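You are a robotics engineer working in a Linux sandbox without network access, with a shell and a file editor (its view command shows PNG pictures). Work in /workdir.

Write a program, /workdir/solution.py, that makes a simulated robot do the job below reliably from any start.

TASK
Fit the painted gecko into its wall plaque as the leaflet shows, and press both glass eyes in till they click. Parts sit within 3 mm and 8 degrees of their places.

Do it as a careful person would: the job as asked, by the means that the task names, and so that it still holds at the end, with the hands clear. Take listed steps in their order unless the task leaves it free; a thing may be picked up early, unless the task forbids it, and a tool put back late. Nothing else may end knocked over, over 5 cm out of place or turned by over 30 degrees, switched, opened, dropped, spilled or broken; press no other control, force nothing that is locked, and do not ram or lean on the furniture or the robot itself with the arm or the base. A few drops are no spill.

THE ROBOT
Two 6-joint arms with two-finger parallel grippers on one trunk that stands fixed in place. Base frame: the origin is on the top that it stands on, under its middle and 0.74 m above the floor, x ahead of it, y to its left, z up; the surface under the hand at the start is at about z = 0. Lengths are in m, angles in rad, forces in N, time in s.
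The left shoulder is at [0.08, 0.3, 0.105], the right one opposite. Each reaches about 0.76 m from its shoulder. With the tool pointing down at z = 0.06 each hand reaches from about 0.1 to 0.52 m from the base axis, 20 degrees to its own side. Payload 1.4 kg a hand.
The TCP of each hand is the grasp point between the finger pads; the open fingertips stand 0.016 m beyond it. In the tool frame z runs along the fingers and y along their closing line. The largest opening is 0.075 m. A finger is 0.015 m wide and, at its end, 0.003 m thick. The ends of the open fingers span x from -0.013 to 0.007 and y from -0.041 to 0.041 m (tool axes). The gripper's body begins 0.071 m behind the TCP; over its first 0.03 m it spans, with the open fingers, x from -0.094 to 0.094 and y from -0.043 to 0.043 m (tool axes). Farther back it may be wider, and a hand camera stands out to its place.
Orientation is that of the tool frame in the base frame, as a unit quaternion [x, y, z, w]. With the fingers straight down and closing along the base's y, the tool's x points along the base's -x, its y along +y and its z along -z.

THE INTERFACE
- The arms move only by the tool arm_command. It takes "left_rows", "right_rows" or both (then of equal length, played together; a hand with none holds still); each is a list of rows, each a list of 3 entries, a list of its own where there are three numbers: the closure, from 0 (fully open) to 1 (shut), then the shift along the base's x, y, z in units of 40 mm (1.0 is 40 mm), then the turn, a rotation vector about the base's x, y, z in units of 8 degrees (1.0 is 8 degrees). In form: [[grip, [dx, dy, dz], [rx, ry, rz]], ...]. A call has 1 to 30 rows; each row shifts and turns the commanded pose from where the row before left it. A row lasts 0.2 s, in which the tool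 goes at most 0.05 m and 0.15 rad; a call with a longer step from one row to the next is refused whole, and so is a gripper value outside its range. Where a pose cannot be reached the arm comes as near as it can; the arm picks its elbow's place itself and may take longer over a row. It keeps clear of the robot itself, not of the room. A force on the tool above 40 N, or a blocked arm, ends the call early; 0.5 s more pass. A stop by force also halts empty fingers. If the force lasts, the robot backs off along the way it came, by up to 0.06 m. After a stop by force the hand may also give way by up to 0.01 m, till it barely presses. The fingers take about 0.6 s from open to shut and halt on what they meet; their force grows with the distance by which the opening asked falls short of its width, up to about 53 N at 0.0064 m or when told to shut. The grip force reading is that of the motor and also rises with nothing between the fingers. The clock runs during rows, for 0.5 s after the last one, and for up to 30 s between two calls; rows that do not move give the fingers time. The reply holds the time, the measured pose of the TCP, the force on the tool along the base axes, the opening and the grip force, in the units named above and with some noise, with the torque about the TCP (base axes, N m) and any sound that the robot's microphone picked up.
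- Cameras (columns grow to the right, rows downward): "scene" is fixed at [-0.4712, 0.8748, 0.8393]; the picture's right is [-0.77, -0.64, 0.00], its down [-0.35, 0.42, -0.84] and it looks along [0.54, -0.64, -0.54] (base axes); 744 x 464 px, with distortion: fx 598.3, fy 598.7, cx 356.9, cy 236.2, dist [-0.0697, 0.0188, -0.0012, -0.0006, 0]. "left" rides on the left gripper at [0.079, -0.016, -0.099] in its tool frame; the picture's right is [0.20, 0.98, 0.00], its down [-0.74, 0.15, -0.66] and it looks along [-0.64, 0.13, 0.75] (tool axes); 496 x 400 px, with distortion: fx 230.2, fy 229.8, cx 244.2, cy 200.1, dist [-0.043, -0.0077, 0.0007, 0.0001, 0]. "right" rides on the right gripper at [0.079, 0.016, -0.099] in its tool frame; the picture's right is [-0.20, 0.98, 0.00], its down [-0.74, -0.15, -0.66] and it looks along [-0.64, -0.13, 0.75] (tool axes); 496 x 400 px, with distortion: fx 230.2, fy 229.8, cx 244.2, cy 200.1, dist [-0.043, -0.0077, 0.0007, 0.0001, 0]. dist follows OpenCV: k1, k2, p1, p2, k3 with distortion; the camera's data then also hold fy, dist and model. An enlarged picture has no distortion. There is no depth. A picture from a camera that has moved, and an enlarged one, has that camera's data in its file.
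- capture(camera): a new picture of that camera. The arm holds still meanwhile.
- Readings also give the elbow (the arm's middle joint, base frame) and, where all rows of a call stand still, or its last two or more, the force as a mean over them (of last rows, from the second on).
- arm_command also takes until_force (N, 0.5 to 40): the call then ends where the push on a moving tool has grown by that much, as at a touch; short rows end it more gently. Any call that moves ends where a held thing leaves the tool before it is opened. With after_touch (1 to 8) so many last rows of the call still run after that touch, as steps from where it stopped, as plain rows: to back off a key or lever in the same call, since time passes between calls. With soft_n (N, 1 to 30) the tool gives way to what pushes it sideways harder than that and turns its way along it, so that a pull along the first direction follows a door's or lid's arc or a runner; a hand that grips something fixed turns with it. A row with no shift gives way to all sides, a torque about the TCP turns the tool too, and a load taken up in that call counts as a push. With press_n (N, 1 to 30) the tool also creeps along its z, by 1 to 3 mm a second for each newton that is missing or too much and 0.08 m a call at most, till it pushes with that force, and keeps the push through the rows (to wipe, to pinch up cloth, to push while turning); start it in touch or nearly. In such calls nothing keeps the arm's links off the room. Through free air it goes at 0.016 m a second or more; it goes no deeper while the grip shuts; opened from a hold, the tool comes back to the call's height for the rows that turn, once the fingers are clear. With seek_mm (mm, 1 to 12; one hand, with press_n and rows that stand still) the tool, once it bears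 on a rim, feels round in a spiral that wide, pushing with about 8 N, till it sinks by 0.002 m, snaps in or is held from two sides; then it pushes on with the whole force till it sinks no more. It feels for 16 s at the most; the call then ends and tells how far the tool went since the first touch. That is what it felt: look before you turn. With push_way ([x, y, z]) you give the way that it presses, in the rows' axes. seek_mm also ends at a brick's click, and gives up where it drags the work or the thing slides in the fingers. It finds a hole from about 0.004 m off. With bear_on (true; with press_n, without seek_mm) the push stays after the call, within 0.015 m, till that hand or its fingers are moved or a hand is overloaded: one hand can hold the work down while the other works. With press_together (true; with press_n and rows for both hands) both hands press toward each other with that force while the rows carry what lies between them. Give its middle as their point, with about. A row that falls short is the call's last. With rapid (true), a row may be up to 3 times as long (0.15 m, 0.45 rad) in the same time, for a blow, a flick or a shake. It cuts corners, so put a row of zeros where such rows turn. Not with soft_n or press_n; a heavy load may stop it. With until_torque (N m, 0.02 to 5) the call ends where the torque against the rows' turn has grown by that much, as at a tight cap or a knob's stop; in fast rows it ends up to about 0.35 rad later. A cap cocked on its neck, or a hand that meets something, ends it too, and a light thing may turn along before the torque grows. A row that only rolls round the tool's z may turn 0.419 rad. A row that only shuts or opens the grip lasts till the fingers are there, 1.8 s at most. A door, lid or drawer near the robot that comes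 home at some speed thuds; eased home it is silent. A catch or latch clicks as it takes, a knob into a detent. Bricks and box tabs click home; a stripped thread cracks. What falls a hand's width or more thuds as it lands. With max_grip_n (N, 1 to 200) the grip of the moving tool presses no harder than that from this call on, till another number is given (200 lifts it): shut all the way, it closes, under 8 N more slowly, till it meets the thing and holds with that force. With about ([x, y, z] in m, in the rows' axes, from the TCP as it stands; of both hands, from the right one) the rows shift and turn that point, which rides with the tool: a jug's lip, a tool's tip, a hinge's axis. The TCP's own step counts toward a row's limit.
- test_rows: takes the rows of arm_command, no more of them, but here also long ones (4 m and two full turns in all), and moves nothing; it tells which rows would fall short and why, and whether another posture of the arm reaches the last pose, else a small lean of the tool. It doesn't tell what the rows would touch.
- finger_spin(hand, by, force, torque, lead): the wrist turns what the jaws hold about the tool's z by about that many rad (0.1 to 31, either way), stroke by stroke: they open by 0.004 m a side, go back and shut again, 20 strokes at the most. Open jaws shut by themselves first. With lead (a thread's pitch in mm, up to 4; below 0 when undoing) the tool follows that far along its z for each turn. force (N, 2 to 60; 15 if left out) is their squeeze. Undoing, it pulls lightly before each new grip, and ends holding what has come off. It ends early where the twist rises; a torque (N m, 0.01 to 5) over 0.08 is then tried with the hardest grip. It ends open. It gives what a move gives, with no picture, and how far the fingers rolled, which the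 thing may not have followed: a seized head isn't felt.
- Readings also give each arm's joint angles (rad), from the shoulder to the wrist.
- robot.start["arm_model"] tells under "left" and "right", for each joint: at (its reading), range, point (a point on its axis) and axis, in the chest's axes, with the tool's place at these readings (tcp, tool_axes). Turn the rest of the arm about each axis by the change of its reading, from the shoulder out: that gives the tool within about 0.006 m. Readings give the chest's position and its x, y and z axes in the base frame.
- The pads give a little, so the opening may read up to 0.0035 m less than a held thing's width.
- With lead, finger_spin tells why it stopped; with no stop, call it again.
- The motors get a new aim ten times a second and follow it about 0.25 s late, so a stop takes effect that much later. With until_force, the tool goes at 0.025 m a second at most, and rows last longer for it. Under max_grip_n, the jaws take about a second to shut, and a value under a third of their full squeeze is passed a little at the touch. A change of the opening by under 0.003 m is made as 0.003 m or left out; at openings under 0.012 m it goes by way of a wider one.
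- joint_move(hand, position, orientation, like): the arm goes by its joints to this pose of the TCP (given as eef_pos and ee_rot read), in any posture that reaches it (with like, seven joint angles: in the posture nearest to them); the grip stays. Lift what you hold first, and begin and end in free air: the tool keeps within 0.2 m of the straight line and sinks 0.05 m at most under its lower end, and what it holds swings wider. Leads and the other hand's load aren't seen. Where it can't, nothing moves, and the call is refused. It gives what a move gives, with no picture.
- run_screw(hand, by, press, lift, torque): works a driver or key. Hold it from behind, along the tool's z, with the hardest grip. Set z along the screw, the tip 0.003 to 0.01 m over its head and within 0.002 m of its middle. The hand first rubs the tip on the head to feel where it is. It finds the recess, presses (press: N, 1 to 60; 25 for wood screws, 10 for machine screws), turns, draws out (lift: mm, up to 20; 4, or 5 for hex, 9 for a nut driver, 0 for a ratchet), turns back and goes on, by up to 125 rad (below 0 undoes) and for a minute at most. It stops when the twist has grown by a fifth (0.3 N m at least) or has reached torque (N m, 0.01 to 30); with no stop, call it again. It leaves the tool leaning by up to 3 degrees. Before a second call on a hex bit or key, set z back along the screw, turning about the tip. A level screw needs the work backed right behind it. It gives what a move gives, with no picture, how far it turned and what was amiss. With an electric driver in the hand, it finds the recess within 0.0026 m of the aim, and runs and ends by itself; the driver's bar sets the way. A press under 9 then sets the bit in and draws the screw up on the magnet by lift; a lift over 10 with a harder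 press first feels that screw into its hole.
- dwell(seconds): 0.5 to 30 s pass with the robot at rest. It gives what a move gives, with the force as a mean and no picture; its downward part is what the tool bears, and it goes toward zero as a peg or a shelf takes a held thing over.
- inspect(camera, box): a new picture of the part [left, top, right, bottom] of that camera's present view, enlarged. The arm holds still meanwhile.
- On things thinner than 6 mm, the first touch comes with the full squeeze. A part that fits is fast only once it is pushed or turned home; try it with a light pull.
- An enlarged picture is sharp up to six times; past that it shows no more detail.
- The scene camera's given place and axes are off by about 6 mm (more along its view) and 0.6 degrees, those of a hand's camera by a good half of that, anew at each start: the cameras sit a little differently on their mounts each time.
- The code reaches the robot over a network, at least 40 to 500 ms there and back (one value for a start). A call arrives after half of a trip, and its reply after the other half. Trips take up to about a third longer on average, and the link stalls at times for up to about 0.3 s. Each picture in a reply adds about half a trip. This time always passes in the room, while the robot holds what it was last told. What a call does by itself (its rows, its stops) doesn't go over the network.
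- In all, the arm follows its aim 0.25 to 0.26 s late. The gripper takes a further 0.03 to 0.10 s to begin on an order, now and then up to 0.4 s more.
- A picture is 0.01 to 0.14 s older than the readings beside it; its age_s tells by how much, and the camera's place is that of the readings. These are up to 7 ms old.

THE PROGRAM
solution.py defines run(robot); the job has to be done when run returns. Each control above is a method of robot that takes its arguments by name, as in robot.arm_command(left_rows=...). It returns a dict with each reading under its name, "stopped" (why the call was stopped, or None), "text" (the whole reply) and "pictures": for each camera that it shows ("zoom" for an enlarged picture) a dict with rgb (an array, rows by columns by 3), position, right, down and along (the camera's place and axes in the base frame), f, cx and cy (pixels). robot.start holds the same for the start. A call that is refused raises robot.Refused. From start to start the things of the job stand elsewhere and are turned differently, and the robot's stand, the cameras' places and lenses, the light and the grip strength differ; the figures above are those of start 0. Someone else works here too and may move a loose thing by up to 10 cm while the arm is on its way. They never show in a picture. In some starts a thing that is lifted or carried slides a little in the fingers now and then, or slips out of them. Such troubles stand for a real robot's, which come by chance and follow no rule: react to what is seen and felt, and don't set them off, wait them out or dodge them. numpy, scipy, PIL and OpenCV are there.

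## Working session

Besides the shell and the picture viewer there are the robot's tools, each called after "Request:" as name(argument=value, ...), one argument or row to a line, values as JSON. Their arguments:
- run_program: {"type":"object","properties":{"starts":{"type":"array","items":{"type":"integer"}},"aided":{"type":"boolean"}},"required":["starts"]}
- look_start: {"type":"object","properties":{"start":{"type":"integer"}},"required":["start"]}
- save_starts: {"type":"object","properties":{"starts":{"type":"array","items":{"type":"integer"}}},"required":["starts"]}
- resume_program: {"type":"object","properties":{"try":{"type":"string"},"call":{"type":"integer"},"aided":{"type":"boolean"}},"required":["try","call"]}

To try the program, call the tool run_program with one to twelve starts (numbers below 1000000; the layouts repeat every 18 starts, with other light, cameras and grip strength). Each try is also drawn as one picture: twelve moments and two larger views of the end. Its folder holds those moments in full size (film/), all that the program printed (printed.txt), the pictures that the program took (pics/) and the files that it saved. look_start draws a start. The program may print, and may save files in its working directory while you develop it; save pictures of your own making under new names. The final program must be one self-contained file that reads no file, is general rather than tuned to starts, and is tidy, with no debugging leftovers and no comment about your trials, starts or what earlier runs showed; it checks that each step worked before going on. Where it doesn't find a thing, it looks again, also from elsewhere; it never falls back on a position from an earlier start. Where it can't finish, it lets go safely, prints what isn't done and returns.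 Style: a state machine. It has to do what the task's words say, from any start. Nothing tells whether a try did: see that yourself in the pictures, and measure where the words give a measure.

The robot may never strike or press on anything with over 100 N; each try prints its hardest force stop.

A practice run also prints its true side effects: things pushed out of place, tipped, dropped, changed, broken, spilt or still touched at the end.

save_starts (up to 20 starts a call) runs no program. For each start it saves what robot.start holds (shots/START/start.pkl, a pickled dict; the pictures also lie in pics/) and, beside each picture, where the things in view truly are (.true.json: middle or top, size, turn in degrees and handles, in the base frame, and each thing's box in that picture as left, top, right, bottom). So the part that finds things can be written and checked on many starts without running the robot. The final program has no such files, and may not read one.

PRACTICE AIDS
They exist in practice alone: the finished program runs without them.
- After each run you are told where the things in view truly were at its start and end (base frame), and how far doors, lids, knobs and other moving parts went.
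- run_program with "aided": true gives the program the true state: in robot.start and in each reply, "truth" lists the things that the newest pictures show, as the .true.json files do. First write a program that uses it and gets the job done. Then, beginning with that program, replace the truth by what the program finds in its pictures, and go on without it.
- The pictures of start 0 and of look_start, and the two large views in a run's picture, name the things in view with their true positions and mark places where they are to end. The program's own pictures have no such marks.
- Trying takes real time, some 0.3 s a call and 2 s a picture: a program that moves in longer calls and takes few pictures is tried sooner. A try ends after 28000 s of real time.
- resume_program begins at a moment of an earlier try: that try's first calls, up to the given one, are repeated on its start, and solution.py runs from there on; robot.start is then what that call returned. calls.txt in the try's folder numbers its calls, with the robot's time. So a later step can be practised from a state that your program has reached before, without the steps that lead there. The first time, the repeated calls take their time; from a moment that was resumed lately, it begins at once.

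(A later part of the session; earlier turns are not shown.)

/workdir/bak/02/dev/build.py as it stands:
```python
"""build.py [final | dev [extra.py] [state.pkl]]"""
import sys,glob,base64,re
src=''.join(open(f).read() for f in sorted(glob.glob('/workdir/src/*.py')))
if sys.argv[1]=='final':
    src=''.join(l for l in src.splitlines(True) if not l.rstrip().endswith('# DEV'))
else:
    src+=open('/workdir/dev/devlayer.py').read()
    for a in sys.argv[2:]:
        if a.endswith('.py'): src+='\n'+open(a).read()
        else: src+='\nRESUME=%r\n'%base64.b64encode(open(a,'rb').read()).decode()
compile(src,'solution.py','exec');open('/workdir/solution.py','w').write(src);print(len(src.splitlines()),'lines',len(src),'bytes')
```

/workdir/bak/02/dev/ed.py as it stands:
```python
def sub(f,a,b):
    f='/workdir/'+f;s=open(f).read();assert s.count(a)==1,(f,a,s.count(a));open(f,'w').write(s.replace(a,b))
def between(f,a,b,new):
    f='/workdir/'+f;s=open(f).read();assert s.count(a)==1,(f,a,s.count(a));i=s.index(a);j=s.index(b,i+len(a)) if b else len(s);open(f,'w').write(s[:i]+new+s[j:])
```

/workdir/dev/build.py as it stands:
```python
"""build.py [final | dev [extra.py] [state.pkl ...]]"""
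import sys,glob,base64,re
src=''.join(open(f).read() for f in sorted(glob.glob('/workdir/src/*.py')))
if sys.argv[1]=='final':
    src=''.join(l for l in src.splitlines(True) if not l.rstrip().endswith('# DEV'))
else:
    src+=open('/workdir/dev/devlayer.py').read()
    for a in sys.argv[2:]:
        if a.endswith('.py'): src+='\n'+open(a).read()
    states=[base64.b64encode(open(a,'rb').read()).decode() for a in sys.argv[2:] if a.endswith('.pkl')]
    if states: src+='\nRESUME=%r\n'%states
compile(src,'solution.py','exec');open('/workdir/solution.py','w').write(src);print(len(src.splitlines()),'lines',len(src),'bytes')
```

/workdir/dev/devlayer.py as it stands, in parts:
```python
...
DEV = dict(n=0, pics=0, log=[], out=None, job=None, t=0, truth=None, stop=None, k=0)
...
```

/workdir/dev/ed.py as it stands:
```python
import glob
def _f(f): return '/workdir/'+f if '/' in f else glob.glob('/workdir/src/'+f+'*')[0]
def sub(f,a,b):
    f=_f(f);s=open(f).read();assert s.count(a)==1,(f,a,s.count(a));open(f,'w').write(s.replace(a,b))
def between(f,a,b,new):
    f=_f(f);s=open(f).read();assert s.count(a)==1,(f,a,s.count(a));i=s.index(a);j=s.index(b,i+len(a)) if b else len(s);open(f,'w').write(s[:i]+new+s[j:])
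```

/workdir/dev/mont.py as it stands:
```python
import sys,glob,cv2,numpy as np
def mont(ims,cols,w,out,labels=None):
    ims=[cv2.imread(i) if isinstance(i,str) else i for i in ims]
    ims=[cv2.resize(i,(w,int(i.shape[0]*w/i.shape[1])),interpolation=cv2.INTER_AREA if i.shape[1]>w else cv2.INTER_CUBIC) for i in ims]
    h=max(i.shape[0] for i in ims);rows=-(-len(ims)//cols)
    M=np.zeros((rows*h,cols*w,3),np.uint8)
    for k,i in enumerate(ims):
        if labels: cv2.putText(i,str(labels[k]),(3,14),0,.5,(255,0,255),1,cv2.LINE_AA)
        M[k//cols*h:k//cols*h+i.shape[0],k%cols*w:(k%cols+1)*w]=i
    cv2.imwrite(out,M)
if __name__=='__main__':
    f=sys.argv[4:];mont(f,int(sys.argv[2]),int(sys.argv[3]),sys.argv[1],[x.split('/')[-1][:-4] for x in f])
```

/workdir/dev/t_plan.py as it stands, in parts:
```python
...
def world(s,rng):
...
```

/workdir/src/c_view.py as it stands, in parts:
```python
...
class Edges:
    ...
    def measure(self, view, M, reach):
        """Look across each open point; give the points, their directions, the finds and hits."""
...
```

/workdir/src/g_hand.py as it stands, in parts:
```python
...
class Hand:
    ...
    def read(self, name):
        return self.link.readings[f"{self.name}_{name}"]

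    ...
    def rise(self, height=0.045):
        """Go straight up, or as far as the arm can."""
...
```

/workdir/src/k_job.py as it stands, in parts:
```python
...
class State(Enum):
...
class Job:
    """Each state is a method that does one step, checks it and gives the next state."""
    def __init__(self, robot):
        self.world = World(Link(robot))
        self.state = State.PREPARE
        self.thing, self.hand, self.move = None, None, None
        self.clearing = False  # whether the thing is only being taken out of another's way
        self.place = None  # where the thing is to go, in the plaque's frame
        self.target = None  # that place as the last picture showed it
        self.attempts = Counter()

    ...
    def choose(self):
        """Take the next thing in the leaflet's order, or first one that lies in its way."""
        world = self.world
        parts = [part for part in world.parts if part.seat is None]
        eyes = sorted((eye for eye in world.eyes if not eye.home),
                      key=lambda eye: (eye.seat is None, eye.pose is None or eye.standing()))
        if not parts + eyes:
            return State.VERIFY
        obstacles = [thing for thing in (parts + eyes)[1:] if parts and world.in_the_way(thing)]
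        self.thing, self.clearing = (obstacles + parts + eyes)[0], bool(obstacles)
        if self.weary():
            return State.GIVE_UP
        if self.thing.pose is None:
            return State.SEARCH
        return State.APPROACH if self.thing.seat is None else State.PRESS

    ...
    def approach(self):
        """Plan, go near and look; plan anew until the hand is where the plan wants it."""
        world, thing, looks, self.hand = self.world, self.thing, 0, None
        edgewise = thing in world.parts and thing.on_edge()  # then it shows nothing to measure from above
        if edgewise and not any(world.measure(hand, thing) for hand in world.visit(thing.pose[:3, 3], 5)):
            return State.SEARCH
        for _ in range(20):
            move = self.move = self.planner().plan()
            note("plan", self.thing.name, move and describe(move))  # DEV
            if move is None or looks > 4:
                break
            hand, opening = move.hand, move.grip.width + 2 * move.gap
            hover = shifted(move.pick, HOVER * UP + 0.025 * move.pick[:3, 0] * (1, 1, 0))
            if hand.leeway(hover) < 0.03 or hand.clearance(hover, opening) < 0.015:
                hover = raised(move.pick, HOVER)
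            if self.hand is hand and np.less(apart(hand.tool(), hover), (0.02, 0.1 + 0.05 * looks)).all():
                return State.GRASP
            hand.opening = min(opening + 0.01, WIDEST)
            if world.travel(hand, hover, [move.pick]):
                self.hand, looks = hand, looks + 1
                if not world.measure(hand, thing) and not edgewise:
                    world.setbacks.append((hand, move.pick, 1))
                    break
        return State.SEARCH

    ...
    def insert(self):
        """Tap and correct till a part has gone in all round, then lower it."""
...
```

Request:
run_program(
  starts=[2017,2016,2015,3012,3013,3014,3015,3016,3017,3018,3019,3020],
  aided=true,
)

```text
start 2017: the program ran to its end; ended at 703 s after 460 calls; force stops 0; side effects: none; picture: runs/030_start2017/film.png
truly, at the start (base frame, m): gecko plaque middle [0.32, 0.0, 0.008], turned -90.0 degrees; gecko body middle [0.305, 0.388, 0.018], turned 85.0 degrees; thick tail piece middle [0.174, -0.418, 0.008], turned -8.0 degrees; curled tail piece middle [0.162, 0.198, 0.014], turned 155.0 degrees; right front leg middle [0.358, -0.377, 0.018], turned -157.0 degrees; left front leg middle [0.335, 0.254, 0.018], turned -105.0 degrees; right hind leg middle [0.2, 0.305, 0.018], turned -136.0 degrees; left hind leg middle [0.303, -0.256, 0.018], turned -60.0 degrees; glass eye middle [0.41, 0.275, 0.021], turned -90.0 degrees; glass eye middle [0.189, 0.43, 0.006], turned -39.0 degrees; left gecko board middle [0.31, 0.295, 0.009], turned -90.0 degrees; right gecko board middle [0.31, -0.295, 0.005], turned -90.0 degrees; gecko leaflet middle [0.572, -0.023, 0.133], turned -91.0 degrees
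truly, at the end (base frame, m): gecko plaque middle [0.32, 0.0, 0.008], turned -90.0 degrees; gecko body middle [0.319, 0.03, 0.018], turned -90.0 degrees; gecko head middle [0.327, 0.111, 0.018], turned -91.0 degrees; thick tail piece middle [0.323, -0.066, 0.018], turned -90.0 degrees; curled tail piece middle [0.284, -0.098, 0.018], turned -90.0 degrees; right front leg middle [0.367, 0.068, 0.018], turned -90.0 degrees; left front leg middle [0.279, 0.087, 0.018], turned -91.0 degrees; right hind leg middle [0.369, -0.011, 0.018], turned -90.0 degrees; left hind leg middle [0.279, -0.02, 0.018], turned -91.0 degrees; glass eye middle [0.318, 0.111, 0.029], turned -99.0 degrees; left gecko board middle [0.31, 0.295, 0.009], turned -90.0 degrees; right gecko board middle [0.31, -0.295, 0.005], turned -90.0 degrees
The eye is set on its socket.
398 t618 HEARD [heard: snap]
The eye has clicked home.
The eye is set on its socket.
439 t679 HEARD [heard: snap]
The eye has clicked home.
Done: both eyes are home, and every part sits within 0.9 mm and 0.9 degrees of its place.
460 t703 end: calls 460 pics 143 real 854 cpu 45 MB 367 attempts [1 1 2 1 1 1 1 2 2 2]

start 2016: the program ran to its end; ended at 848 s after 548 calls; force stops 0; side effects: none; picture: runs/030_start2016/film.png
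truly, at the start (base frame, m): gecko plaque middle [0.325, -0.056, 0.008], turned -91.0 degrees; gecko body middle [0.383, 0.351, 0.018], turned -159.0 degrees; gecko head middle [0.175, -0.214, 0.008], turned -130.0 degrees; thick tail piece middle [0.251, -0.444, 0.018], turned -141.0 degrees; curled tail piece middle [0.24, 0.282, 0.018], turned 66.0 degrees; right front leg middle [0.42, -0.377, 0.018], turned -9.0 degrees; left front leg middle [0.335, 0.204, 0.018], turned -105.0 degrees; right hind leg middle [0.458, 0.26, 0.014], turned -96.0 degrees; left hind leg middle [0.299, -0.304, 0.018], turned -60.0 degrees; glass eye middle [0.41, 0.225, 0.021], turned -90.0 degrees; glass eye middle [0.279, 0.397, 0.006], turned -8.0 degrees; left gecko board middle [0.31, 0.245, 0.009], turned -90.0 degrees; right gecko board middle [0.306, -0.343, 0.005], turned -90.0 degrees; gecko leaflet middle [0.565, -0.034, 0.133], turned -91.0 degrees
truly, at the end (base frame, m): gecko plaque middle [0.326, -0.056, 0.008], turned -91.0 degrees; gecko body middle [0.324, -0.026, 0.018], turned -91.0 degrees; gecko head middle [0.334, 0.055, 0.018], turned -92.0 degrees; thick tail piece middle [0.328, -0.122, 0.018], turned -90.0 degrees; curled tail piece middle [0.289, -0.153, 0.018], turned -91.0 degrees; right front leg middle [0.372, 0.011, 0.018], turned -91.0 degrees; left front leg middle [0.285, 0.032, 0.018], turned -92.0 degrees; right hind leg middle [0.374, -0.067, 0.018], turned -91.0 degrees; left hind leg middle [0.284, -0.075, 0.018], turned -91.0 degrees; glass eye middle [0.325, 0.055, 0.029], turned -89.0 degrees; glass eye middle [0.346, 0.054, 0.029], turned -164.0 degrees; right gecko board middle [0.306, -0.343, 0.005], turned -90.0 degrees;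 left gecko board middle [0.311, 0.244, 0.009], turned -90.0 degrees
426 t660 REGAIN eye 0.0115
The eye has not gone in yet.
The eye is set on its socket.
483 t754 HEARD [heard: snap]
The eye has clicked home.
The eye is set on its socket.
527 t821 HEARD [heard: snap]
The eye has clicked home.
Done: both eyes are home, and every part sits within 1.0 mm and 0.7 degrees of its place.
548 t848 end: calls 548 pics 169 real 1080 cpu 49 MB 366 attempts [2 1 1 1 1 1 1 1 2 4]

start 2015: the program ran to its end; ended at 629 s after 510 calls; force stops 0; side effects: none; picture: runs/030_start2015/film.png
truly, at the start (base frame, m): gecko plaque middle [0.32, 0.05, 0.008], turned -90.0 degrees; gecko body middle [0.5, 0.336, 0.008], turned 131.0 degrees; gecko head middle [0.476, -0.316, 0.008], turned 46.0 degrees; thick tail piece middle [0.132, 0.009, 0.008], turned 106.0 degrees; curled tail piece middle [0.151, 0.215, 0.008], turned -72.0 degrees; right front leg middle [0.395, -0.353, 0.017], turned -79.0 degrees; left front leg middle [0.335, 0.304, 0.018], turned -105.0 degrees; right hind leg middle [0.351, 0.42, 0.018], turned 48.0 degrees; left hind leg middle [0.303, -0.206, 0.018], turned -60.0 degrees; glass eye middle [0.41, 0.325, 0.021], turned -90.0 degrees; glass eye middle [0.177, 0.126, 0.006], turned 45.0 degrees; left gecko board middle [0.31, 0.345, 0.009], turned -90.0 degrees; right gecko board middle [0.31, -0.245, 0.005], turned -90.0 degrees; gecko leaflet middle [0.566, 0.044, 0.133], turned -89.0 degrees
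truly, at the end (base frame, m): gecko plaque middle [0.32, 0.05, 0.008], turned -90.0 degrees; gecko body middle [0.319, 0.081, 0.018], turned -90.0 degrees; gecko head middle [0.326, 0.162, 0.018], turned -90.0 degrees; thick tail piece middle [0.324, -0.016, 0.018], turned -90.0 degrees; curled tail piece middle [0.284, -0.048, 0.018], turned -90.0 degrees; right front leg middle [0.366, 0.118, 0.018], turned -90.0 degrees; left front leg middle [0.279, 0.137, 0.018], turned -90.0 degrees; right hind leg middle [0.369, 0.04, 0.018], turned -90.0 degrees; left hind leg middle [0.279, 0.03, 0.018], turned -90.0 degrees; glass eye middle [0.338, 0.162, 0.029], turned -107.0 degrees; glass eye middle [0.317, 0.161, 0.029], turned -162.0 degrees; left gecko board middle [0.31, 0.345, 0.009], turned -90.0 degrees; right gecko board middle [0.31, -0.245, 0.005], turned -90.0 degrees
The eye is set on its socket.
436 t549 HEARD [heard: snap]
The eye has clicked home.
The eye is set on its socket.
486 t608 HEARD [heard: snap]
The eye has clicked home.
Done: both eyes are home, and every part sits within 1.1 mm and 0.7 degrees of its place.
510 t629 end: calls 510 pics 150 real 796 cpu 49 MB 387 attempts [2 2 1 1 1 2 1 1 2 2]

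start 3012: the program ran to its end; ended at 729 s after 521 calls; force stops 0; side effects: none; picture: runs/030_start3012/film.png
truly, at the start (base frame, m): gecko plaque middle [0.355, 0.042, 0.008], turned -96.0 degrees; gecko body middle [0.187, 0.193, 0.008], turned 84.0 degrees; gecko head middle [0.384, -0.392, 0.008], turned 95.0 degrees; thick tail piece middle [0.241, -0.309, 0.018], turned 135.0 degrees; curled tail piece middle [0.272, 0.342, 0.018], turned 3.0 degrees; right front leg middle [0.465, -0.38, 0.008], turned -55.0 degrees; left front leg middle [0.385, 0.304, 0.018], turned -105.0 degrees; right hind leg middle [0.368, 0.471, 0.013], turned 156.0 degrees; left hind leg middle [0.353, -0.206, 0.018], turned -60.0 degrees; glass eye middle [0.46, 0.325, 0.021], turned -90.0 degrees; glass eye middle [0.277, 0.442, 0.016], turned -13.0 degrees; left gecko board middle [0.36, 0.345, 0.009], turned -90.0 degrees; right gecko board middle [0.36, -0.245, 0.005], turned -90.0 degrees; gecko leaflet middle [0.616, 0.054, 0.133], turned -90.0 degrees
truly, at the end (base frame, m): gecko plaque middle [0.355, 0.042, 0.008], turned -96.0 degrees; gecko body middle [0.357, 0.073, 0.018], turned -97.0 degrees; gecko head middle [0.373, 0.152, 0.018], turned -96.0 degrees; thick tail piece middle [0.351, -0.024, 0.018], turned -95.0 degrees; curled tail piece middle [0.309, -0.05, 0.018], turned -97.0 degrees; right front leg middle [0.408, 0.105, 0.018], turned -97.0 degrees; left front leg middle [0.324, 0.133, 0.018], turned -96.0 degrees; right hind leg middle [0.403, 0.027, 0.018], turned -96.0 degrees; left hind leg middle [0.313, 0.027, 0.018], turned -96.0 degrees; glass eye middle [0.385, 0.15, 0.029], turned -132.0 degrees;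 glass eye middle [0.364, 0.152, 0.029], turned -154.0 degrees; left gecko board middle [0.36, 0.345, 0.009], turned -90.0 degrees; right gecko board middle [0.36, -0.245, 0.005], turned -90.0 degrees
121 t159 REGAIN head 0.0000
The head has slipped out of the fingers.
Looking for the head.
The eye is set on its socket.
461 t651 HEARD [heard: snap]
The eye has clicked home.
The eye is set on its socket.
507 t715 HEARD [heard: snap]
The eye has clicked home.
Done: both eyes are home, and every part sits within 0.7 mm and 1.1 degrees of its place.
521 t729 end: calls 521 pics 156 real 909 cpu 51 MB 375 attempts [1 3 1 1 1 2 1 2 2 2]

start 3013: the program ran to its end; ended at 620 s after 523 calls; force stops 0; side effects: none; picture: runs/030_start3013/film.png
truly, at the start (base frame, m): gecko plaque middle [0.378, 0.05, 0.008], turned -88.0 degrees; gecko body middle [0.432, 0.435, 0.018], turned -138.0 degrees; gecko head middle [0.515, -0.339, 0.008], turned -51.0 degrees; thick tail piece middle [0.203, -0.185, 0.012], turned 131.0 degrees; curled tail piece middle [0.22, 0.151, 0.008], turned 20.0 degrees; right front leg middle [0.351, -0.338, 0.018], turned -26.0 degrees; left front leg middle [0.385, 0.304, 0.018], turned -105.0 degrees; right hind leg middle [0.522, 0.31, 0.008], turned 125.0 degrees; left hind leg middle [0.353, -0.206, 0.018], turned -60.0 degrees; glass eye middle [0.46, 0.325, 0.021], turned -90.0 degrees; glass eye middle [0.278, 0.493, 0.006], turned -150.0 degrees; left gecko board middle [0.36, 0.345, 0.009], turned -90.0 degrees; right gecko board middle [0.36, -0.245, 0.005], turned -90.0 degrees; gecko leaflet middle [0.626, 0.035, 0.133], turned -87.0 degrees
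truly, at the end (base frame, m): gecko plaque middle [0.379, 0.05, 0.008], turned -88.0 degrees; gecko body middle [0.375, 0.081, 0.018], turned -89.0 degrees; gecko head middle [0.381, 0.162, 0.018], turned -88.0 degrees; thick tail piece middle [0.385, -0.015, 0.018], turned -87.0 degrees; curled tail piece middle [0.346, -0.049, 0.018], turned -88.0 degrees; right front leg middle [0.422, 0.12, 0.018], turned -87.0 degrees; left front leg middle [0.333, 0.136, 0.018], turned -87.0 degrees; right hind leg middle [0.428, 0.041, 0.018], turned -88.0 degrees; left hind leg middle [0.338, 0.028, 0.018], turned -88.0 degrees; glass eye middle [0.393, 0.162, 0.029], turned -113.0 degrees; glass eye middle [0.372, 0.161, 0.029], turned 171.0 degrees; left gecko board middle [0.36, 0.345, 0.009], turned -90.0 degrees; right gecko board middle [0.36, -0.245, 0.005], turned -90.0 degrees
The eye is set on its socket.
461 t556 HEARD [heard: snap]
The eye has clicked home.
The eye is set on its socket.
505 t605 HEARD [heard: snap]
The eye has clicked home.
Done: both eyes are home, and every part sits within 1.3 mm and 1.1 degrees of its place.
523 t620 end: calls 523 pics 154 real 795 cpu 54 MB 384 attempts [2 2 1 1 1 2 1 2 2 3]

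start 3014: the program ran to its end; ended at 675 s after 572 calls; force stops 0; side effects: none; picture: runs/030_start3014/film.png
truly, at the start (base frame, m): gecko plaque middle [0.351, 0.058, 0.008], turned -90.0 degrees; gecko body middle [0.466, 0.415, 0.018], turned -16.0 degrees; gecko head middle [0.44, -0.151, 0.018], turned -44.0 degrees; thick tail piece middle [0.211, -0.153, 0.015], turned 64.0 degrees; curled tail piece middle [0.241, 0.488, 0.008], turned -22.0 degrees; right front leg middle [0.445, -0.328, 0.018], turned -52.0 degrees; left front leg middle [0.385, 0.304, 0.018], turned -105.0 degrees; right hind leg middle [0.19, 0.234, 0.008], turned 11.0 degrees; left hind leg middle [0.353, -0.206, 0.018], turned -60.0 degrees; glass eye middle [0.46, 0.325, 0.021], turned -90.0 degrees; glass eye middle [0.348, 0.133, 0.016], turned 4.0 degrees; left gecko board middle [0.36, 0.345, 0.009], turned -90.0 degrees; right gecko board middle [0.36, -0.245, 0.005], turned -90.0 degrees; gecko leaflet middle [0.61, 0.043, 0.133], turned -91.0 degrees
truly, at the end (base frame, m): gecko plaque middle [0.351, 0.058, 0.008], turned -90.0 degrees; gecko body middle [0.349, 0.088, 0.018], turned -90.0 degrees; gecko head middle [0.358, 0.169, 0.018], turned -90.0 degrees; thick tail piece middle [0.355, -0.007, 0.018], turned -89.0 degrees; curled tail piece middle [0.314, -0.039, 0.018], turned -91.0 degrees; right front leg middle [0.398, 0.125, 0.018], turned -90.0 degrees; left front leg middle [0.309, 0.145, 0.018], turned -90.0 degrees; right hind leg middle [0.4, 0.047, 0.018], turned -90.0 degrees; left hind leg middle [0.31, 0.037, 0.018], turned -90.0 degrees; glass eye middle [0.369, 0.169, 0.029], turned -124.0 degrees; glass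 eye middle [0.348, 0.169, 0.029], turned 177.0 degrees; left gecko board middle [0.36, 0.345, 0.009], turned -90.0 degrees
Looking for the thick tail.
Looking for the eye.
The eye is set on its socket.
505 t601 HEARD [heard: snap]
The eye has clicked home.
The eye is set on its socket.
557 t662 HEARD [heard: snap]
The eye has clicked home.
Done: both eyes are home, and every part sits within 1.4 mm and 1.0 degrees of its place.
572 t675 end: calls 572 pics 180 real 866 cpu 57 MB 370 attempts [1 1 2 1 1 2 1 1 2 5]

start 3015: the program ran to its end; ended at 892 s after 573 calls; force stops 0; side effects: none; picture: runs/030_start3015/film.png
truly, at the start (base frame, m): gecko plaque middle [0.329, -0.064, 0.008], turned -88.0 degrees; gecko body middle [0.461, 0.309, 0.013], turned -87.0 degrees; gecko head middle [0.468, -0.394, 0.012], turned -150.0 degrees; thick tail piece middle [0.178, -0.206, 0.008], turned 82.0 degrees; curled tail piece middle [0.322, 0.384, 0.008], turned 37.0 degrees; right front leg middle [0.392, -0.487, 0.008], turned 63.0 degrees; left front leg middle [0.335, 0.204, 0.018], turned -105.0 degrees; right hind leg middle [0.146, 0.141, 0.008], turned 88.0 degrees; left hind leg middle [0.303, -0.306, 0.018], turned -60.0 degrees; glass eye middle [0.41, 0.225, 0.021], turned -90.0 degrees; glass eye middle [0.454, 0.1, 0.006], turned -77.0 degrees; left gecko board middle [0.31, 0.245, 0.009], turned -90.0 degrees; right gecko board middle [0.31, -0.345, 0.005], turned -90.0 degrees; gecko leaflet middle [0.564, -0.063, 0.133], turned -89.0 degrees
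truly, at the end (base frame, m): gecko plaque middle [0.329, -0.064, 0.008], turned -88.0 degrees; gecko body middle [0.325, -0.033, 0.018], turned -88.0 degrees; gecko head middle [0.331, 0.048, 0.018], turned -89.0 degrees; thick tail piece middle [0.335, -0.129, 0.018], turned -86.0 degrees; curled tail piece middle [0.295, -0.162, 0.018], turned -88.0 degrees; right front leg middle [0.372, 0.006, 0.018], turned -87.0 degrees; left front leg middle [0.284, 0.022, 0.018], turned -88.0 degrees; right hind leg middle [0.378, -0.072, 0.018], turned -88.0 degrees; left hind leg middle [0.289, -0.084, 0.018], turned -88.0 degrees; glass eye middle [0.322, 0.048, 0.029], turned 59.0 degrees; right gecko board middle [0.31, -0.345, 0.005], turned -90.0 degrees; left gecko board middle [0.31, 0.245, 0.009], turned -90.0 degrees
422 t639 TAPS right hind leg right 8
The eye is set on its socket.
500 t777 HEARD [heard: snap]
The eye has clicked home.
The eye is set on its socket.
558 t872 HEARD [heard: snap]
The eye has clicked home.
Done: both eyes are home, and every part sits within 0.9 mm and 1.0 degrees of its place.
573 t892 end: calls 573 pics 179 real 1089 cpu 60 MB 394 attempts [2 1 2 1 1 2 1 1 2 3]

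start 3016: the program ran to its end; ended at 560 s after 478 calls; force stops 0; side effects: none; picture: runs/030_start3016/film.png
truly, at the start (base frame, m): gecko plaque middle [0.378, 0.103, 0.008], turned -87.0 degrees; gecko body middle [0.326, 0.518, 0.015], turned 129.0 degrees; gecko head middle [0.489, -0.258, 0.018], turned -154.0 degrees; thick tail piece middle [0.231, -0.243, 0.018], turned -124.0 degrees; curled tail piece middle [0.305, 0.339, 0.018], turned -76.0 degrees; right front leg middle [0.222, -0.116, 0.016], turned -116.0 degrees; left front leg middle [0.385, 0.354, 0.018], turned -105.0 degrees; right hind leg middle [0.191, 0.226, 0.008], turned 78.0 degrees; left hind leg middle [0.353, -0.156, 0.018], turned -60.0 degrees; glass eye middle [0.133, 0.212, 0.006], turned -139.0 degrees; left gecko board middle [0.36, 0.395, 0.009], turned -90.0 degrees; right gecko board middle [0.36, -0.195, 0.005], turned -90.0 degrees; gecko leaflet middle [0.627, 0.128, 0.133], turned -89.0 degrees
truly, at the end (base frame, m): gecko plaque middle [0.378, 0.103, 0.008], turned -87.0 degrees; gecko body middle [0.375, 0.133, 0.018], turned -87.0 degrees; gecko head middle [0.379, 0.215, 0.018], turned -86.0 degrees; thick tail piece middle [0.386, 0.038, 0.018], turned -86.0 degrees; curled tail piece middle [0.348, 0.004, 0.018], turned -87.0 degrees; right front leg middle [0.42, 0.172, 0.018], turned -87.0 degrees; left front leg middle [0.332, 0.187, 0.018], turned -86.0 degrees; right hind leg middle [0.427, 0.095, 0.018], turned -87.0 degrees; left hind leg middle [0.339, 0.081, 0.018], turned -87.0 degrees; glass eye middle [0.391, 0.215, 0.029], turned -108.0 degrees; glass eye middle [0.37, 0.214, 0.029], turned 166.0 degrees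; left gecko board middle [0.36, 0.395, 0.009], turned -90.0 degrees
The eye is set on its socket.
422 t494 HEARD [heard: snap]
The eye has clicked home.
The eye is set on its socket.
463 t546 HEARD [heard: snap]
The eye has clicked home.
Done: both eyes are home, and every part sits within 1.0 mm and 1.0 degrees of its place.
478 t560 end: calls 478 pics 148 real 750 cpu 43 MB 394 attempts [1 2 1 1 1 1 1 2 2 2]

start 3017: the program ran to its end; ended at 837 s after 660 calls; force stops 0; side effects: none; picture: runs/030_start3017/film.png
truly, at the start (base frame, m): gecko plaque middle [0.377, 0.042, 0.008], turned -92.0 degrees; gecko body middle [0.443, 0.434, 0.018], turned -45.0 degrees; gecko head middle [0.244, -0.269, 0.018], turned 93.0 degrees; thick tail piece middle [0.251, -0.343, 0.018], turned 5.0 degrees; curled tail piece middle [0.553, 0.349, 0.008], turned -26.0 degrees; right front leg middle [0.511, -0.274, 0.013], turned -72.0 degrees; left front leg middle [0.385, 0.304, 0.018], turned -105.0 degrees; right hind leg middle [0.262, 0.431, 0.018], turned -63.0 degrees; left hind leg middle [0.353, -0.206, 0.018], turned -60.0 degrees; glass eye middle [0.46, 0.325, 0.021], turned -90.0 degrees; glass eye middle [0.481, 0.584, 0.006], turned -43.0 degrees; left gecko board middle [0.36, 0.345, 0.009], turned -90.0 degrees; right gecko board middle [0.36, -0.245, 0.005], turned -90.0 degrees; gecko leaflet middle [0.637, 0.043, 0.133], turned -90.0 degrees
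truly, at the end (base frame, m): gecko plaque middle [0.377, 0.042, 0.008], turned -92.0 degrees; gecko body middle [0.376, 0.072, 0.018], turned -92.0 degrees; gecko head middle [0.387, 0.153, 0.018], turned -93.0 degrees; thick tail piece middle [0.379, -0.023, 0.018], turned -91.0 degrees; curled tail piece middle [0.338, -0.054, 0.018], turned -92.0 degrees; right front leg middle [0.425, 0.108, 0.018], turned -91.0 degrees; left front leg middle [0.338, 0.131, 0.018], turned -92.0 degrees; right hind leg middle [0.425, 0.03, 0.018], turned -92.0 degrees; left hind leg middle [0.336, 0.024, 0.018], turned -92.0 degrees; glass eye middle [0.399, 0.152, 0.029], turned -118.0 degrees; glass eye middle [0.378, 0.153, 0.029], turned -161.0 degrees; left gecko board middle [0.36, 0.345, 0.009], turned -90.0 degrees
The eye is set on its socket.
589 t750 HEARD [heard: snap]
The eye has clicked home.
The eye is set on its socket.
642 t818 HEARD [heard: snap]
The eye has clicked home.
Done: both eyes are home, and every part sits within 1.4 mm and 0.8 degrees of its place.
660 t836 end: calls 660 pics 237 real 1096 cpu 83 MB 395 attempts [1 2 2 1 1 2 1 1 2 2]

start 3018: the program ran to its end; ended at 537 s after 439 calls; force stops 0; side effects: none; picture: runs/030_start3018/film.png
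truly, at the start (base frame, m): gecko plaque middle [0.375, 0.037, 0.008], turned -89.0 degrees; gecko body middle [0.409, 0.44, 0.018], turned -16.0 degrees; gecko head middle [0.197, -0.089, 0.008], turned 71.0 degrees; thick tail piece middle [0.242, -0.188, 0.018], turned -63.0 degrees; curled tail piece middle [0.222, 0.13, 0.008], turned 115.0 degrees; right front leg middle [0.455, -0.391, 0.008], turned 14.0 degrees; left front leg middle [0.355, 0.302, 0.018], turned -112.0 degrees; right hind leg middle [0.256, 0.48, 0.014], turned -145.0 degrees; left hind leg middle [0.353, -0.206, 0.018], turned -60.0 degrees; glass eye middle [0.432, 0.314, 0.021], turned -97.0 degrees; glass eye middle [0.276, 0.312, 0.016], turned 86.0 degrees; right gecko board middle [0.36, -0.245, 0.005], turned -90.0 degrees; left gecko board middle [0.335, 0.345, 0.009], turned -97.0 degrees; gecko leaflet middle [0.625, 0.04, 0.133], turned -88.0 degrees
truly, at the end (base frame, m): gecko plaque middle [0.375, 0.037, 0.008], turned -89.0 degrees; gecko body middle [0.373, 0.068, 0.018], turned -90.0 degrees; gecko head middle [0.381, 0.149, 0.018], turned -89.0 degrees; thick tail piece middle [0.379, -0.028, 0.018], turned -89.0 degrees; curled tail piece middle [0.34, -0.061, 0.018], turned -90.0 degrees; right front leg middle [0.42, 0.106, 0.018], turned -89.0 degrees; left front leg middle [0.332, 0.123, 0.018], turned -89.0 degrees; right hind leg middle [0.424, 0.027, 0.018], turned -90.0 degrees; left hind leg middle [0.334, 0.017, 0.018], turned -89.0 degrees; glass eye middle [0.392, 0.149, 0.029], turned 58.0 degrees; glass eye middle [0.371, 0.149, 0.029], turned -165.0 degrees; left gecko board middle [0.335, 0.346, 0.009], turned -97.0 degrees; right gecko board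 middle [0.36, -0.245, 0.005], turned -90.0 degrees
The eye is set on its socket.
379 t463 HEARD [heard: snap]
The eye has clicked home.
The eye is set on its socket.
424 t522 HEARD [heard: snap]
The eye has clicked home.
Done: both eyes are home, and every part sits within 1.0 mm and 0.9 degrees of its place.
439 t537 end: calls 439 pics 138 real 728 cpu 40 MB 394 attempts [1 1 1 1 1 2 1 1 2 2]

start 3019: the program ran to its end; ended at 637 s after 510 calls; force stops 0; side effects: none; picture: runs/030_start3019/film.png
truly, at the start (base frame, m): gecko plaque middle [0.379, 0.053, 0.008], turned -90.0 degrees; gecko body middle [0.326, 0.499, 0.008], turned -178.0 degrees; gecko head middle [0.238, -0.201, 0.018], turned 6.0 degrees; thick tail piece middle [0.339, -0.318, 0.018], turned -33.0 degrees; curled tail piece middle [0.202, 0.149, 0.008], turned -136.0 degrees; right front leg middle [0.219, -0.121, 0.008], turned -117.0 degrees; left front leg middle [0.379, 0.301, 0.018], turned -107.0 degrees; right hind leg middle [0.381, 0.387, 0.018], turned -173.0 degrees; left hind leg middle [0.353, -0.206, 0.018], turned -60.0 degrees; glass eye middle [0.455, 0.319, 0.021], turned -92.0 degrees; glass eye middle [0.616, 0.409, 0.006], turned 177.0 degrees; right gecko board middle [0.36, -0.245, 0.005], turned -90.0 degrees; left gecko board middle [0.356, 0.343, 0.009], turned -92.0 degrees; gecko leaflet middle [0.621, 0.031, 0.133], turned -92.0 degrees
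truly, at the end (base frame, m): gecko plaque middle [0.379, 0.053, 0.008], turned -90.0 degrees; gecko body middle [0.377, 0.083, 0.018], turned -90.0 degrees; gecko head middle [0.385, 0.165, 0.018], turned -89.0 degrees; thick tail piece middle [0.382, -0.013, 0.018], turned -90.0 degrees; curled tail piece middle [0.343, -0.045, 0.018], turned -89.0 degrees; right front leg middle [0.424, 0.121, 0.018], turned -90.0 degrees; left front leg middle [0.337, 0.14, 0.018], turned -91.0 degrees; right hind leg middle [0.427, 0.043, 0.018], turned -90.0 degrees; left hind leg middle [0.338, 0.033, 0.018], turned -90.0 degrees; glass eye middle [0.397, 0.165, 0.029], turned -125.0 degrees; glass eye middle [0.376, 0.164, 0.029], turned -156.0 degrees; left gecko board middle [0.355, 0.343, 0.009], turned -92.0 degrees
The fingers have missed the left hind leg.
Looking for the left hind leg.
The eye is set on its socket.
445 t555 HEARD [heard: snap]
The eye has clicked home.
The eye is set on its socket.
495 t622 HEARD [heard: snap]
The eye has clicked home.
Done: both eyes are home, and every part sits within 0.7 mm and 1.0 degrees of its place.
510 t637 end: calls 510 pics 168 real 833 cpu 60 MB 385 attempts [1 1 2 1 1 1 3 1 2 3]

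start 3020: the program ran to its end; ended at 604 s after 522 calls; force stops 0; side effects: none; picture: runs/030_start3020/film.png
truly, at the start (base frame, m): gecko plaque middle [0.364, 0.063, 0.008], turned -92.0 degrees; gecko body middle [0.386, 0.428, 0.018], turned -32.0 degrees; gecko head middle [0.193, -0.112, 0.008], turned -114.0 degrees; thick tail piece middle [0.305, -0.342, 0.018], turned -7.0 degrees; curled tail piece middle [0.206, 0.465, 0.008], turned -66.0 degrees; right front leg middle [0.492, -0.35, 0.014], turned -175.0 degrees; left front leg middle [0.385, 0.304, 0.018], turned -105.0 degrees; right hind leg middle [0.197, 0.291, 0.008], turned -36.0 degrees; left hind leg middle [0.339, -0.206, 0.018], turned -59.0 degrees; glass eye middle [0.46, 0.325, 0.021], turned -90.0 degrees; glass eye middle [0.174, 0.403, 0.006], turned -93.0 degrees; left gecko board middle [0.36, 0.345, 0.009], turned -90.0 degrees; right gecko board middle [0.347, -0.245, 0.005], turned -89.0 degrees; gecko leaflet middle [0.619, 0.035, 0.133], turned -90.0 degrees
truly, at the end (base frame, m): gecko plaque middle [0.364, 0.063, 0.008], turned -92.0 degrees; gecko body middle [0.363, 0.093, 0.018], turned -93.0 degrees; gecko head middle [0.374, 0.174, 0.018], turned -91.0 degrees; thick tail piece middle [0.364, -0.003, 0.018], turned -92.0 degrees; curled tail piece middle [0.324, -0.033, 0.018], turned -92.0 degrees; right front leg middle [0.412, 0.129, 0.018], turned -92.0 degrees; left front leg middle [0.326, 0.151, 0.018], turned -92.0 degrees; right hind leg middle [0.412, 0.051, 0.018], turned -92.0 degrees; left hind leg middle [0.323, 0.045, 0.018], turned -92.0 degrees; glass eye middle [0.386, 0.173, 0.029], turned -76.0 degrees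; glass eye middle [0.365, 0.174, 0.029], turned -162.0 degrees; left gecko board middle [0.36, 0.345, 0.009], turned -90.0 degrees; right gecko board middle [0.347, -0.245, 0.005], turned -89.0 degrees
The eye is set on its socket.
458 t536 HEARD [heard: snap]
The eye has clicked home.
The eye is set on its socket.
504 t589 HEARD [heard: snap]
The eye has clicked home.
Done: both eyes are home, and every part sits within 0.9 mm and 1.2 degrees of its place.
522 t604 end: calls 522 pics 166 real 798 cpu 56 MB 395 attempts [1 1 2 1 1 2 1 2 2 2]
```

```bash
cd /workdir; python3 - <<'E'
import glob
n=0
for r in sorted(glob.glob('runs/02[567]_*')+glob.glob('runs/030_*')):
    try: L=open(r+'/log.txt').read().split('\n')
    except: continue
    for i,l in enumerate(L):
        if '== GRASP' in l:
            n+=1
            j=next((k for k in range(i+1,len(L)) if ' == ' in L[k]),len(L)-1)
            seg=L[i+1:j]
            first=next((x for x in seg if ' saw ' in x or 'MISS' in x),'')
            if 'MISS' in first or 'CARRY' not in L[j]:
                print(r[5:],l,'|','MISS' if 'MISS' in first else 'saw', first.split()[3] if first else '','->',L[j].split('==')[-1][:8],[x.split(' ',2)[2][:40] for x in seg if 'width' in x or 'held up' in x or 'ground' in x or 'correction' in x])
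print(n)
E
grep -n -E "== |known|no eye|suspect" runs/030_start3017/log.txt | head -40 | cut -c1-120
```

```text
025_start1 181 t214 == GRASP curled tail | MISS 055 ->  CARRY c ['correction [0.00 -0.00 0.00 0.00 -0.00 -', 'width 0.0115 0.0125']
025_start13 370 t446 == GRASP eye | saw 107 ->  CHOOSE  ['correction [1.49 -3.12 -0.29 -14.55 0.00']
026_start376 361 t613 == GRASP eye | saw 109 ->  CHOOSE  ['correction [-0.81 -1.06 -0.83 -0.41 -0.0', 'ground [1.24 -1.13 6.00] [0.20 0.30 4.90']
027_start368 203 t241 == GRASP thick tail | MISS 068 ->  CARRY t ['correction [0.00 0.00 -0.00 0.00 0.00 -0', 'width 0.0153 0.0160']
027_start721 324 t368 == GRASP right hind leg | saw 091 ->  CHOOSE  ['correction [-0.07 -0.04 0.33 -0.06 0.00 ', 'held up left stopped in row 1 (left hand', 'width 0.0172 0.0139']
027_start728 196 t229 == GRASP thick tail | MISS 059 ->  CARRY t ['correction [0.00 0.00 0.00 0.00 0.00 -0.', 'width 0.0155 0.0160']
030_start3014 191 t218 == GRASP thick tail | MISS 056 ->  CARRY t ['correction [0.00 0.00 0.00 0.00 -0.00 0.', 'width 0.0154 0.0160']
030_start3019 295 t357 == GRASP left hind leg | MISS 101 ->  CHOOSE  ['correction [0.00 0.00 0.00 0.00 0.00 -0.', 'width 0.0000 0.0140']
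531
1:0 t0 == PREPARE 
3:7 t8 == CALIBRATE 
41:45 t56 == SURVEY 
45:50 t60   MISS 015  NONE suspect [0.5348 0.329  0.018 ]
51:54 t60   MISS 019  NONE no eye [0.117 0.286 0.015]
52:55 t60   MISS 020  NONE no eye [0.117 0.316 0.015]
53:56 t60   MISS 021  NONE no eye [0.117 0.328 0.015]
54:57 t60   MISS 022  NONE no eye [0.498 0.385 0.015]
56:62 t70   MISS 023  NONE no eye [0.276 0.097 0.015]
57:63 t70   MISS 024  NONE no eye [0.273 0.031 0.015]
58:64 t70   MISS 025  NONE no eye [0.276 0.142 0.015]
59:65 t70   MISS 026  NONE no eye [0.273 0.019 0.015]
60:66 t70   MISS 027  NONE no eye [ 0.27  -0.068  0.015]
70:76 t82   MISS 032  NONE no eye [ 0.309 -0.119  0.015]
71:77 t82   MISS 033  NONE no eye [ 0.393 -0.122  0.015]
72:78 t82   MISS 034  NONE no eye [ 0.411 -0.122  0.015]
73:79 t82   MISS 035  NONE no eye [ 0.354 -0.122  0.015]
74:80 t82   MISS 036  NONE no eye [ 0.333 -0.119  0.015]
76:84 t92   MISS 037  NONE suspect [ 0.7222 -0.2833  0.018 ]
77:85 t92   MISS 038  NONE no eye [ 0.738 -0.338  0.015]
78:86 t92   MISS 039  NONE no eye [ 0.729 -0.374  0.015]
79:87 t92   MISS 040  NONE no eye [ 0.711 -0.374  0.015]
80:88 t92   MISS 041  NONE no eye [ 0.708 -0.281  0.015]
81:89 t92   MISS 042  NONE no eye [0.276 0.013 0.015]
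83:93 t104   MISS 043  NONE suspect [ 0.4598 -0.6112  0.018 ]
86:95 t104   MISS 045  NONE no eye [ 0.057 -0.614  0.015]
87:96 t104   MISS 046  NONE no eye [ 0.051 -0.581  0.015]
88:97 t104   MISS 047  NONE no eye [ 0.081 -0.578  0.015]
89:98 t104   MISS 048  NONE no eye [ 0.111 -0.578  0.015]
90:99 t104   MISS 049  NONE no eye [0.669 0.352 0.015]
91:101 t104   MISS 050  NONE suspect [ 0.4664 -0.6101  0.018 ]
92:102 t104   MISS 051  NONE no eye [ 0.057 -0.614  0.015]
93:103 t104   MISS 052  NONE no eye [ 0.051 -0.581  0.015]
94:104 t104   MISS 053  NONE no eye [ 0.081 -0.578  0.015]
95:105 t104   MISS 054  NONE no eye [ 0.111 -0.578  0.015]
96:106 t104   MISS 055  NONE no eye [ 0.15  -0.575  0.015]
98:110 t117   MISS 056  NONE no eye [0.3   0.196 0.015]
99:111 t117   MISS 057  NONE no eye [0.462 0.574 0.015]
100:112 t117   MISS 058  NONE no eye [0.597 0.268 0.015]
101:113 t117   MISS 059  NONE no eye [0.378 0.466 0.015]
```

```bash
cd /workdir; grep -n -E " saw .*eye|== CHOOSE|no eye \[ ?0\.4[5-9].* 0\.5[5-9]" runs/030_start3017/log.txt | head -12 | cut -c1-140; sed -n 98,175p runs/030_start3017/log.txt | grep " go " | cut -c1-80; cat src/e_table.py | sed -n 1,45p | grep -v "# DEV"; python3 dev/mont.py v/a.png 3 500 runs/030_start3017/dbg/057_*.jpg $(for k in $(grep -E " saw .*eye|no eye \[ ?0\.4[5-9].* 0\.5[5-9]" runs/030_start3017/log.txt | awk '{print $4}' | sed -n 3,7p); do ls runs/030_start3017/dbg/${k}_*.jpg; done)
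```

```text
50:53 t60   saw 018 eye [1.00 1.00] z 0.0180 miss -1.4 [0.4614 0.3233 0.0194] yaw 3.3 tilt 0.2 [59 13 0]
99:111 t117   MISS 057  NONE no eye [0.462 0.574 0.015]
140:170 t186   saw 086 eye [0.97 0.00] z 0.0059 miss -3.0 [0.4850 0.5799 0.0089] yaw -43.5 tilt 88.7 [61 0 22]
152:170 t186 == CHOOSE 
195:195 t215 == CHOOSE body
221:221 t254 == CHOOSE head
269:254 t297 == CHOOSE head
295:277 t332 == CHOOSE thick tail
338:302 t364 == CHOOSE thick tail
386:338 t411 == CHOOSE curled tail
435:370 t446 == CHOOSE left front leg
459:398 t485 == CHOOSE right front leg
115 t117 go left [0.1400 0.6200 0.1500] 1
117 t124 go right [0.2704 -0.3162 0.1361] 1
125 t127 go right [0.1400 -0.6200 0.1500] 1
127 t134 go left [0.1742 0.1819 0.1378] 1
135 t139 go left [0.1400 0.6200 0.1500] 1
137 t147 go right [0.1705 -0.1824 0.1361] 1
145 t152 go right [0.1400 -0.6200 0.1500] 1
147 t160 go left [0.3896 0.2562 0.1151] 1
155 t164 go left [0.1400 0.6200 0.1500] 1
157 t172 go right [0.3867 -0.2552 0.1123] 1
165 t176 go right [0.1400 -0.6200 0.1500] 1
167 t183 go left [0.4196 0.4385 0.1151] 1
171 t186 go left [0.4336 0.4489 0.0746] 1
181 t198 go left [0.3792 0.0704 0.0749] 1


# --------------------------------------------------------------------------------------
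# The flat things: plaque, boards and leaflet, found by their patterns as seen from above
# --------------------------------------------------------------------------------------

CORNER = np.array([0.0, -0.8])  # of the stretch of table that is searched and mapped
EXTENT = np.array([0.8, 1.6])
CELL = 0.003
PLAQUE_OUTLINE = rectangle(0.31, 0.188)
BOARD_OUTLINE = rectangle(0.21, 0.26)
LEAFLET_WIDTH, LEAFLET_DEPTH, LEAFLET_HEIGHT, LEAFLET_LEAN = 0.42, 0.2, 0.27, 0.5


def from_above(view, image, z):
    """An image laid onto a level of the table, rows along y, and where the view reaches."""
    x, y = np.meshgrid(*(CORNER[k] + np.arange(0, EXTENT[k], CELL) for k in (0, 1)))
    seen = apply(inv(view.pose), np.stack([x, y, np.full_like(x, z)], -1))
    pixels = view.pixels(seen)
    steep = view.pose[2, 3] - z > 0.33 * norm(seen)
    reached = view.open_at(pixels) & steep & (seen[..., 2] > 0.4 * norm(seen))
    return view.sample(image, pixels).astype(np.float32), reached


def green_patches(view):
    """For each patch of paint that no known part explains, the points that it covers."""
    known, _ = from_above(view, view.others.astype(np.float32), 0.018)
    paint, reached = from_above(view, (view.green > GREEN).astype(np.float32), 0.018)
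    paint = (blur(paint * reached, 1) > 0.5) & ~ndimage.binary_dilation(known > 0.5, iterations=3)
    labels, count = ndimage.label(paint)
    patches = [CORNER + np.argwhere(labels == label)[:, ::-1] * CELL for label in range(1, count + 1)]
    return [at_height(patch, 0.018) for patch in patches if len(patch) > 30]


def find_pattern(image, layers, yaws, z):
    """The level pose at which polygons with given values match a map best, and the score."""
    half = int(max(norm(polygon).max() for polygon, _ in layers) / CELL) + 1
    padded, best = np.pad(image.astype(np.float32), half), (-np.inf, None)
    for yaw in yaws:
        pattern = np.zeros((2 * half + 1,) * 2, np.float32)
        for polygon, value in layers:
            corners = polygon @ rot_z(yaw)[:2, :2].T / CELL + half
            cv2.fillPoly(pattern, [np.rint(corners * 8).astype(np.int32)], value, shift=3)
        _, score, _, cell = cv2.minMaxLoc(cv2.matchTemplate(padded, pattern, cv2.TM_CCORR))
        score /= abs(pattern).sum()
```

View /workdir/v/a.png

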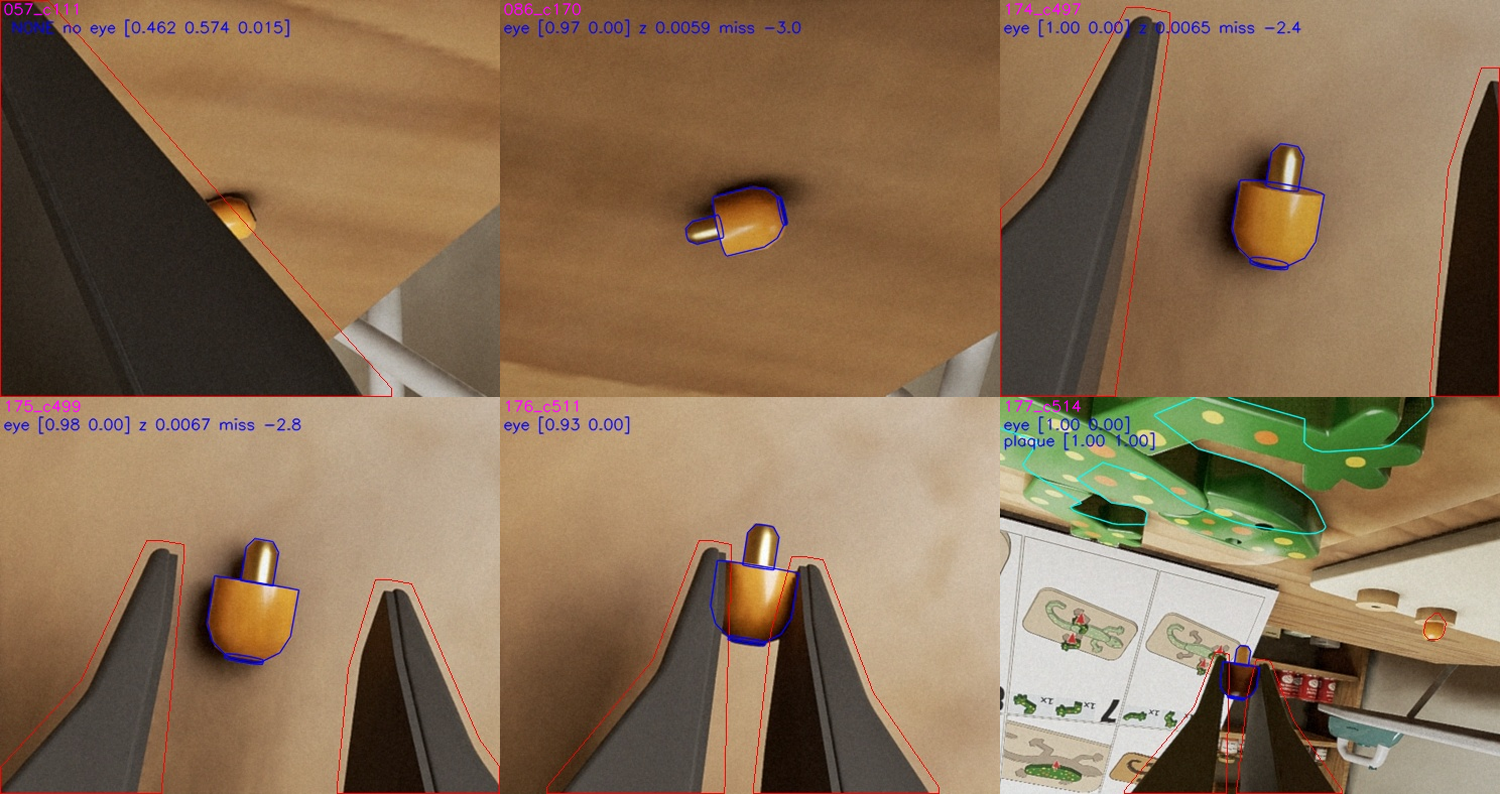

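```bash
cd /workdir; cat > /tmp/e1.py <<'E'
import sys; sys.path.insert(0,'dev')
from ed import *
sub('k_job','''        world.measure(hand, thing)
        pick = thing.pose''','''        if not world.measure(hand, thing) and not self.doubted:  # the fingers hide it, or it has been moved
            self.doubted = True
            hand.rise(0.025)
            return State.APPROACH
        pick = thing.pose''')
sub('k_job','''        self.place = None  # where''','''        self.doubted = False  # whether the hand has already backed off to look at it again
        self.place = None  # where''')
sub('k_job','''        self.thing, self.clearing = (obstacles + parts + eyes)[0], bool(obstacles)
''','''        self.thing, self.clearing, self.doubted = (obstacles + parts + eyes)[0], bool(obstacles), False
''')
E
python3 /tmp/e1.py; ls runs/030_start3019/state | grep -E "^029|^028[5-9]"; ls runs/030_start3014/state | grep -E "^018[0-9]|^019[0-2]"; sed -n '/^295 t357 == GRASP/,+22p' runs/030_start3019/log.txt | cut -c1-130
```

```text
0285_RELEASE.pkl
0289_CHECK.pkl
0290_APPROACH.pkl
0290_CHOOSE.pkl
0295_GRASP.pkl
0191_GRASP.pkl
295 t357 == GRASP left hind leg
297 t359   MISS 101 left hind leg NONE 
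297 t359 correction [0.00 0.00 0.00 0.00 0.00 -0.00]
302 t366 at pick [-0.33 -0.16 -0.82] [0.31 0.33 0.78 -0.30 0.09 -0.05]
303 t367 width 0.0000 0.0140
305 t370 == CHOOSE left hind leg
305 t370 == APPROACH left hind leg
305 t370 plan left hind leg right final c1.1 lean-24 w14 gap7 gc0.3
306 t370 go right [0.3574 -0.2389 0.0801] 1
308 t372   MISS 102 left hind leg NONE 
308 t372 == SEARCH left hind leg
309 t372 go right [0.3604 -0.2781 0.0955] 1
312 t374 calibrate before 0.6816 after 0.6814
312 t374   saw 103 left hind leg [1.00 0.98]  [0.2934 -0.2387 0.0187] yaw -35.6 tilt 0.2 [72 47]
312 t374 == CHOOSE left hind leg
312 t374 == APPROACH left hind leg
312 t374 plan left hind leg right final c1.1 lean-12 w14 gap7 gc0.0
313 t374 go right [0.3002 -0.2643 0.0803] 1
315 t377 calibrate before 0.6738 after 0.6736
315 t377   saw 104 left hind leg [1.00 0.96]  [0.2917 -0.2388 0.0178] yaw -35.1 tilt 0.5 [72 54]
315 t377 plan left hind leg right final c0.9 lean-12 w14 gap7 gc0.0
315 t377 == GRASP left hind leg
317 t380 calibrate before 0.6648 after 0.6647
```

```bash
cd /workdir; cat > dev/x_doubt.py <<'E'
Job.doubted=False
DEV['stop']=lambda job: job.state is State.CARRY
E
python3 dev/build.py dev dev/x_doubt.py runs/030_start3019/state/0290_CHOOSE.pkl runs/030_start3014/state/0191_GRASP.pkl
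```

```text
2683 lines 559373 bytes
```

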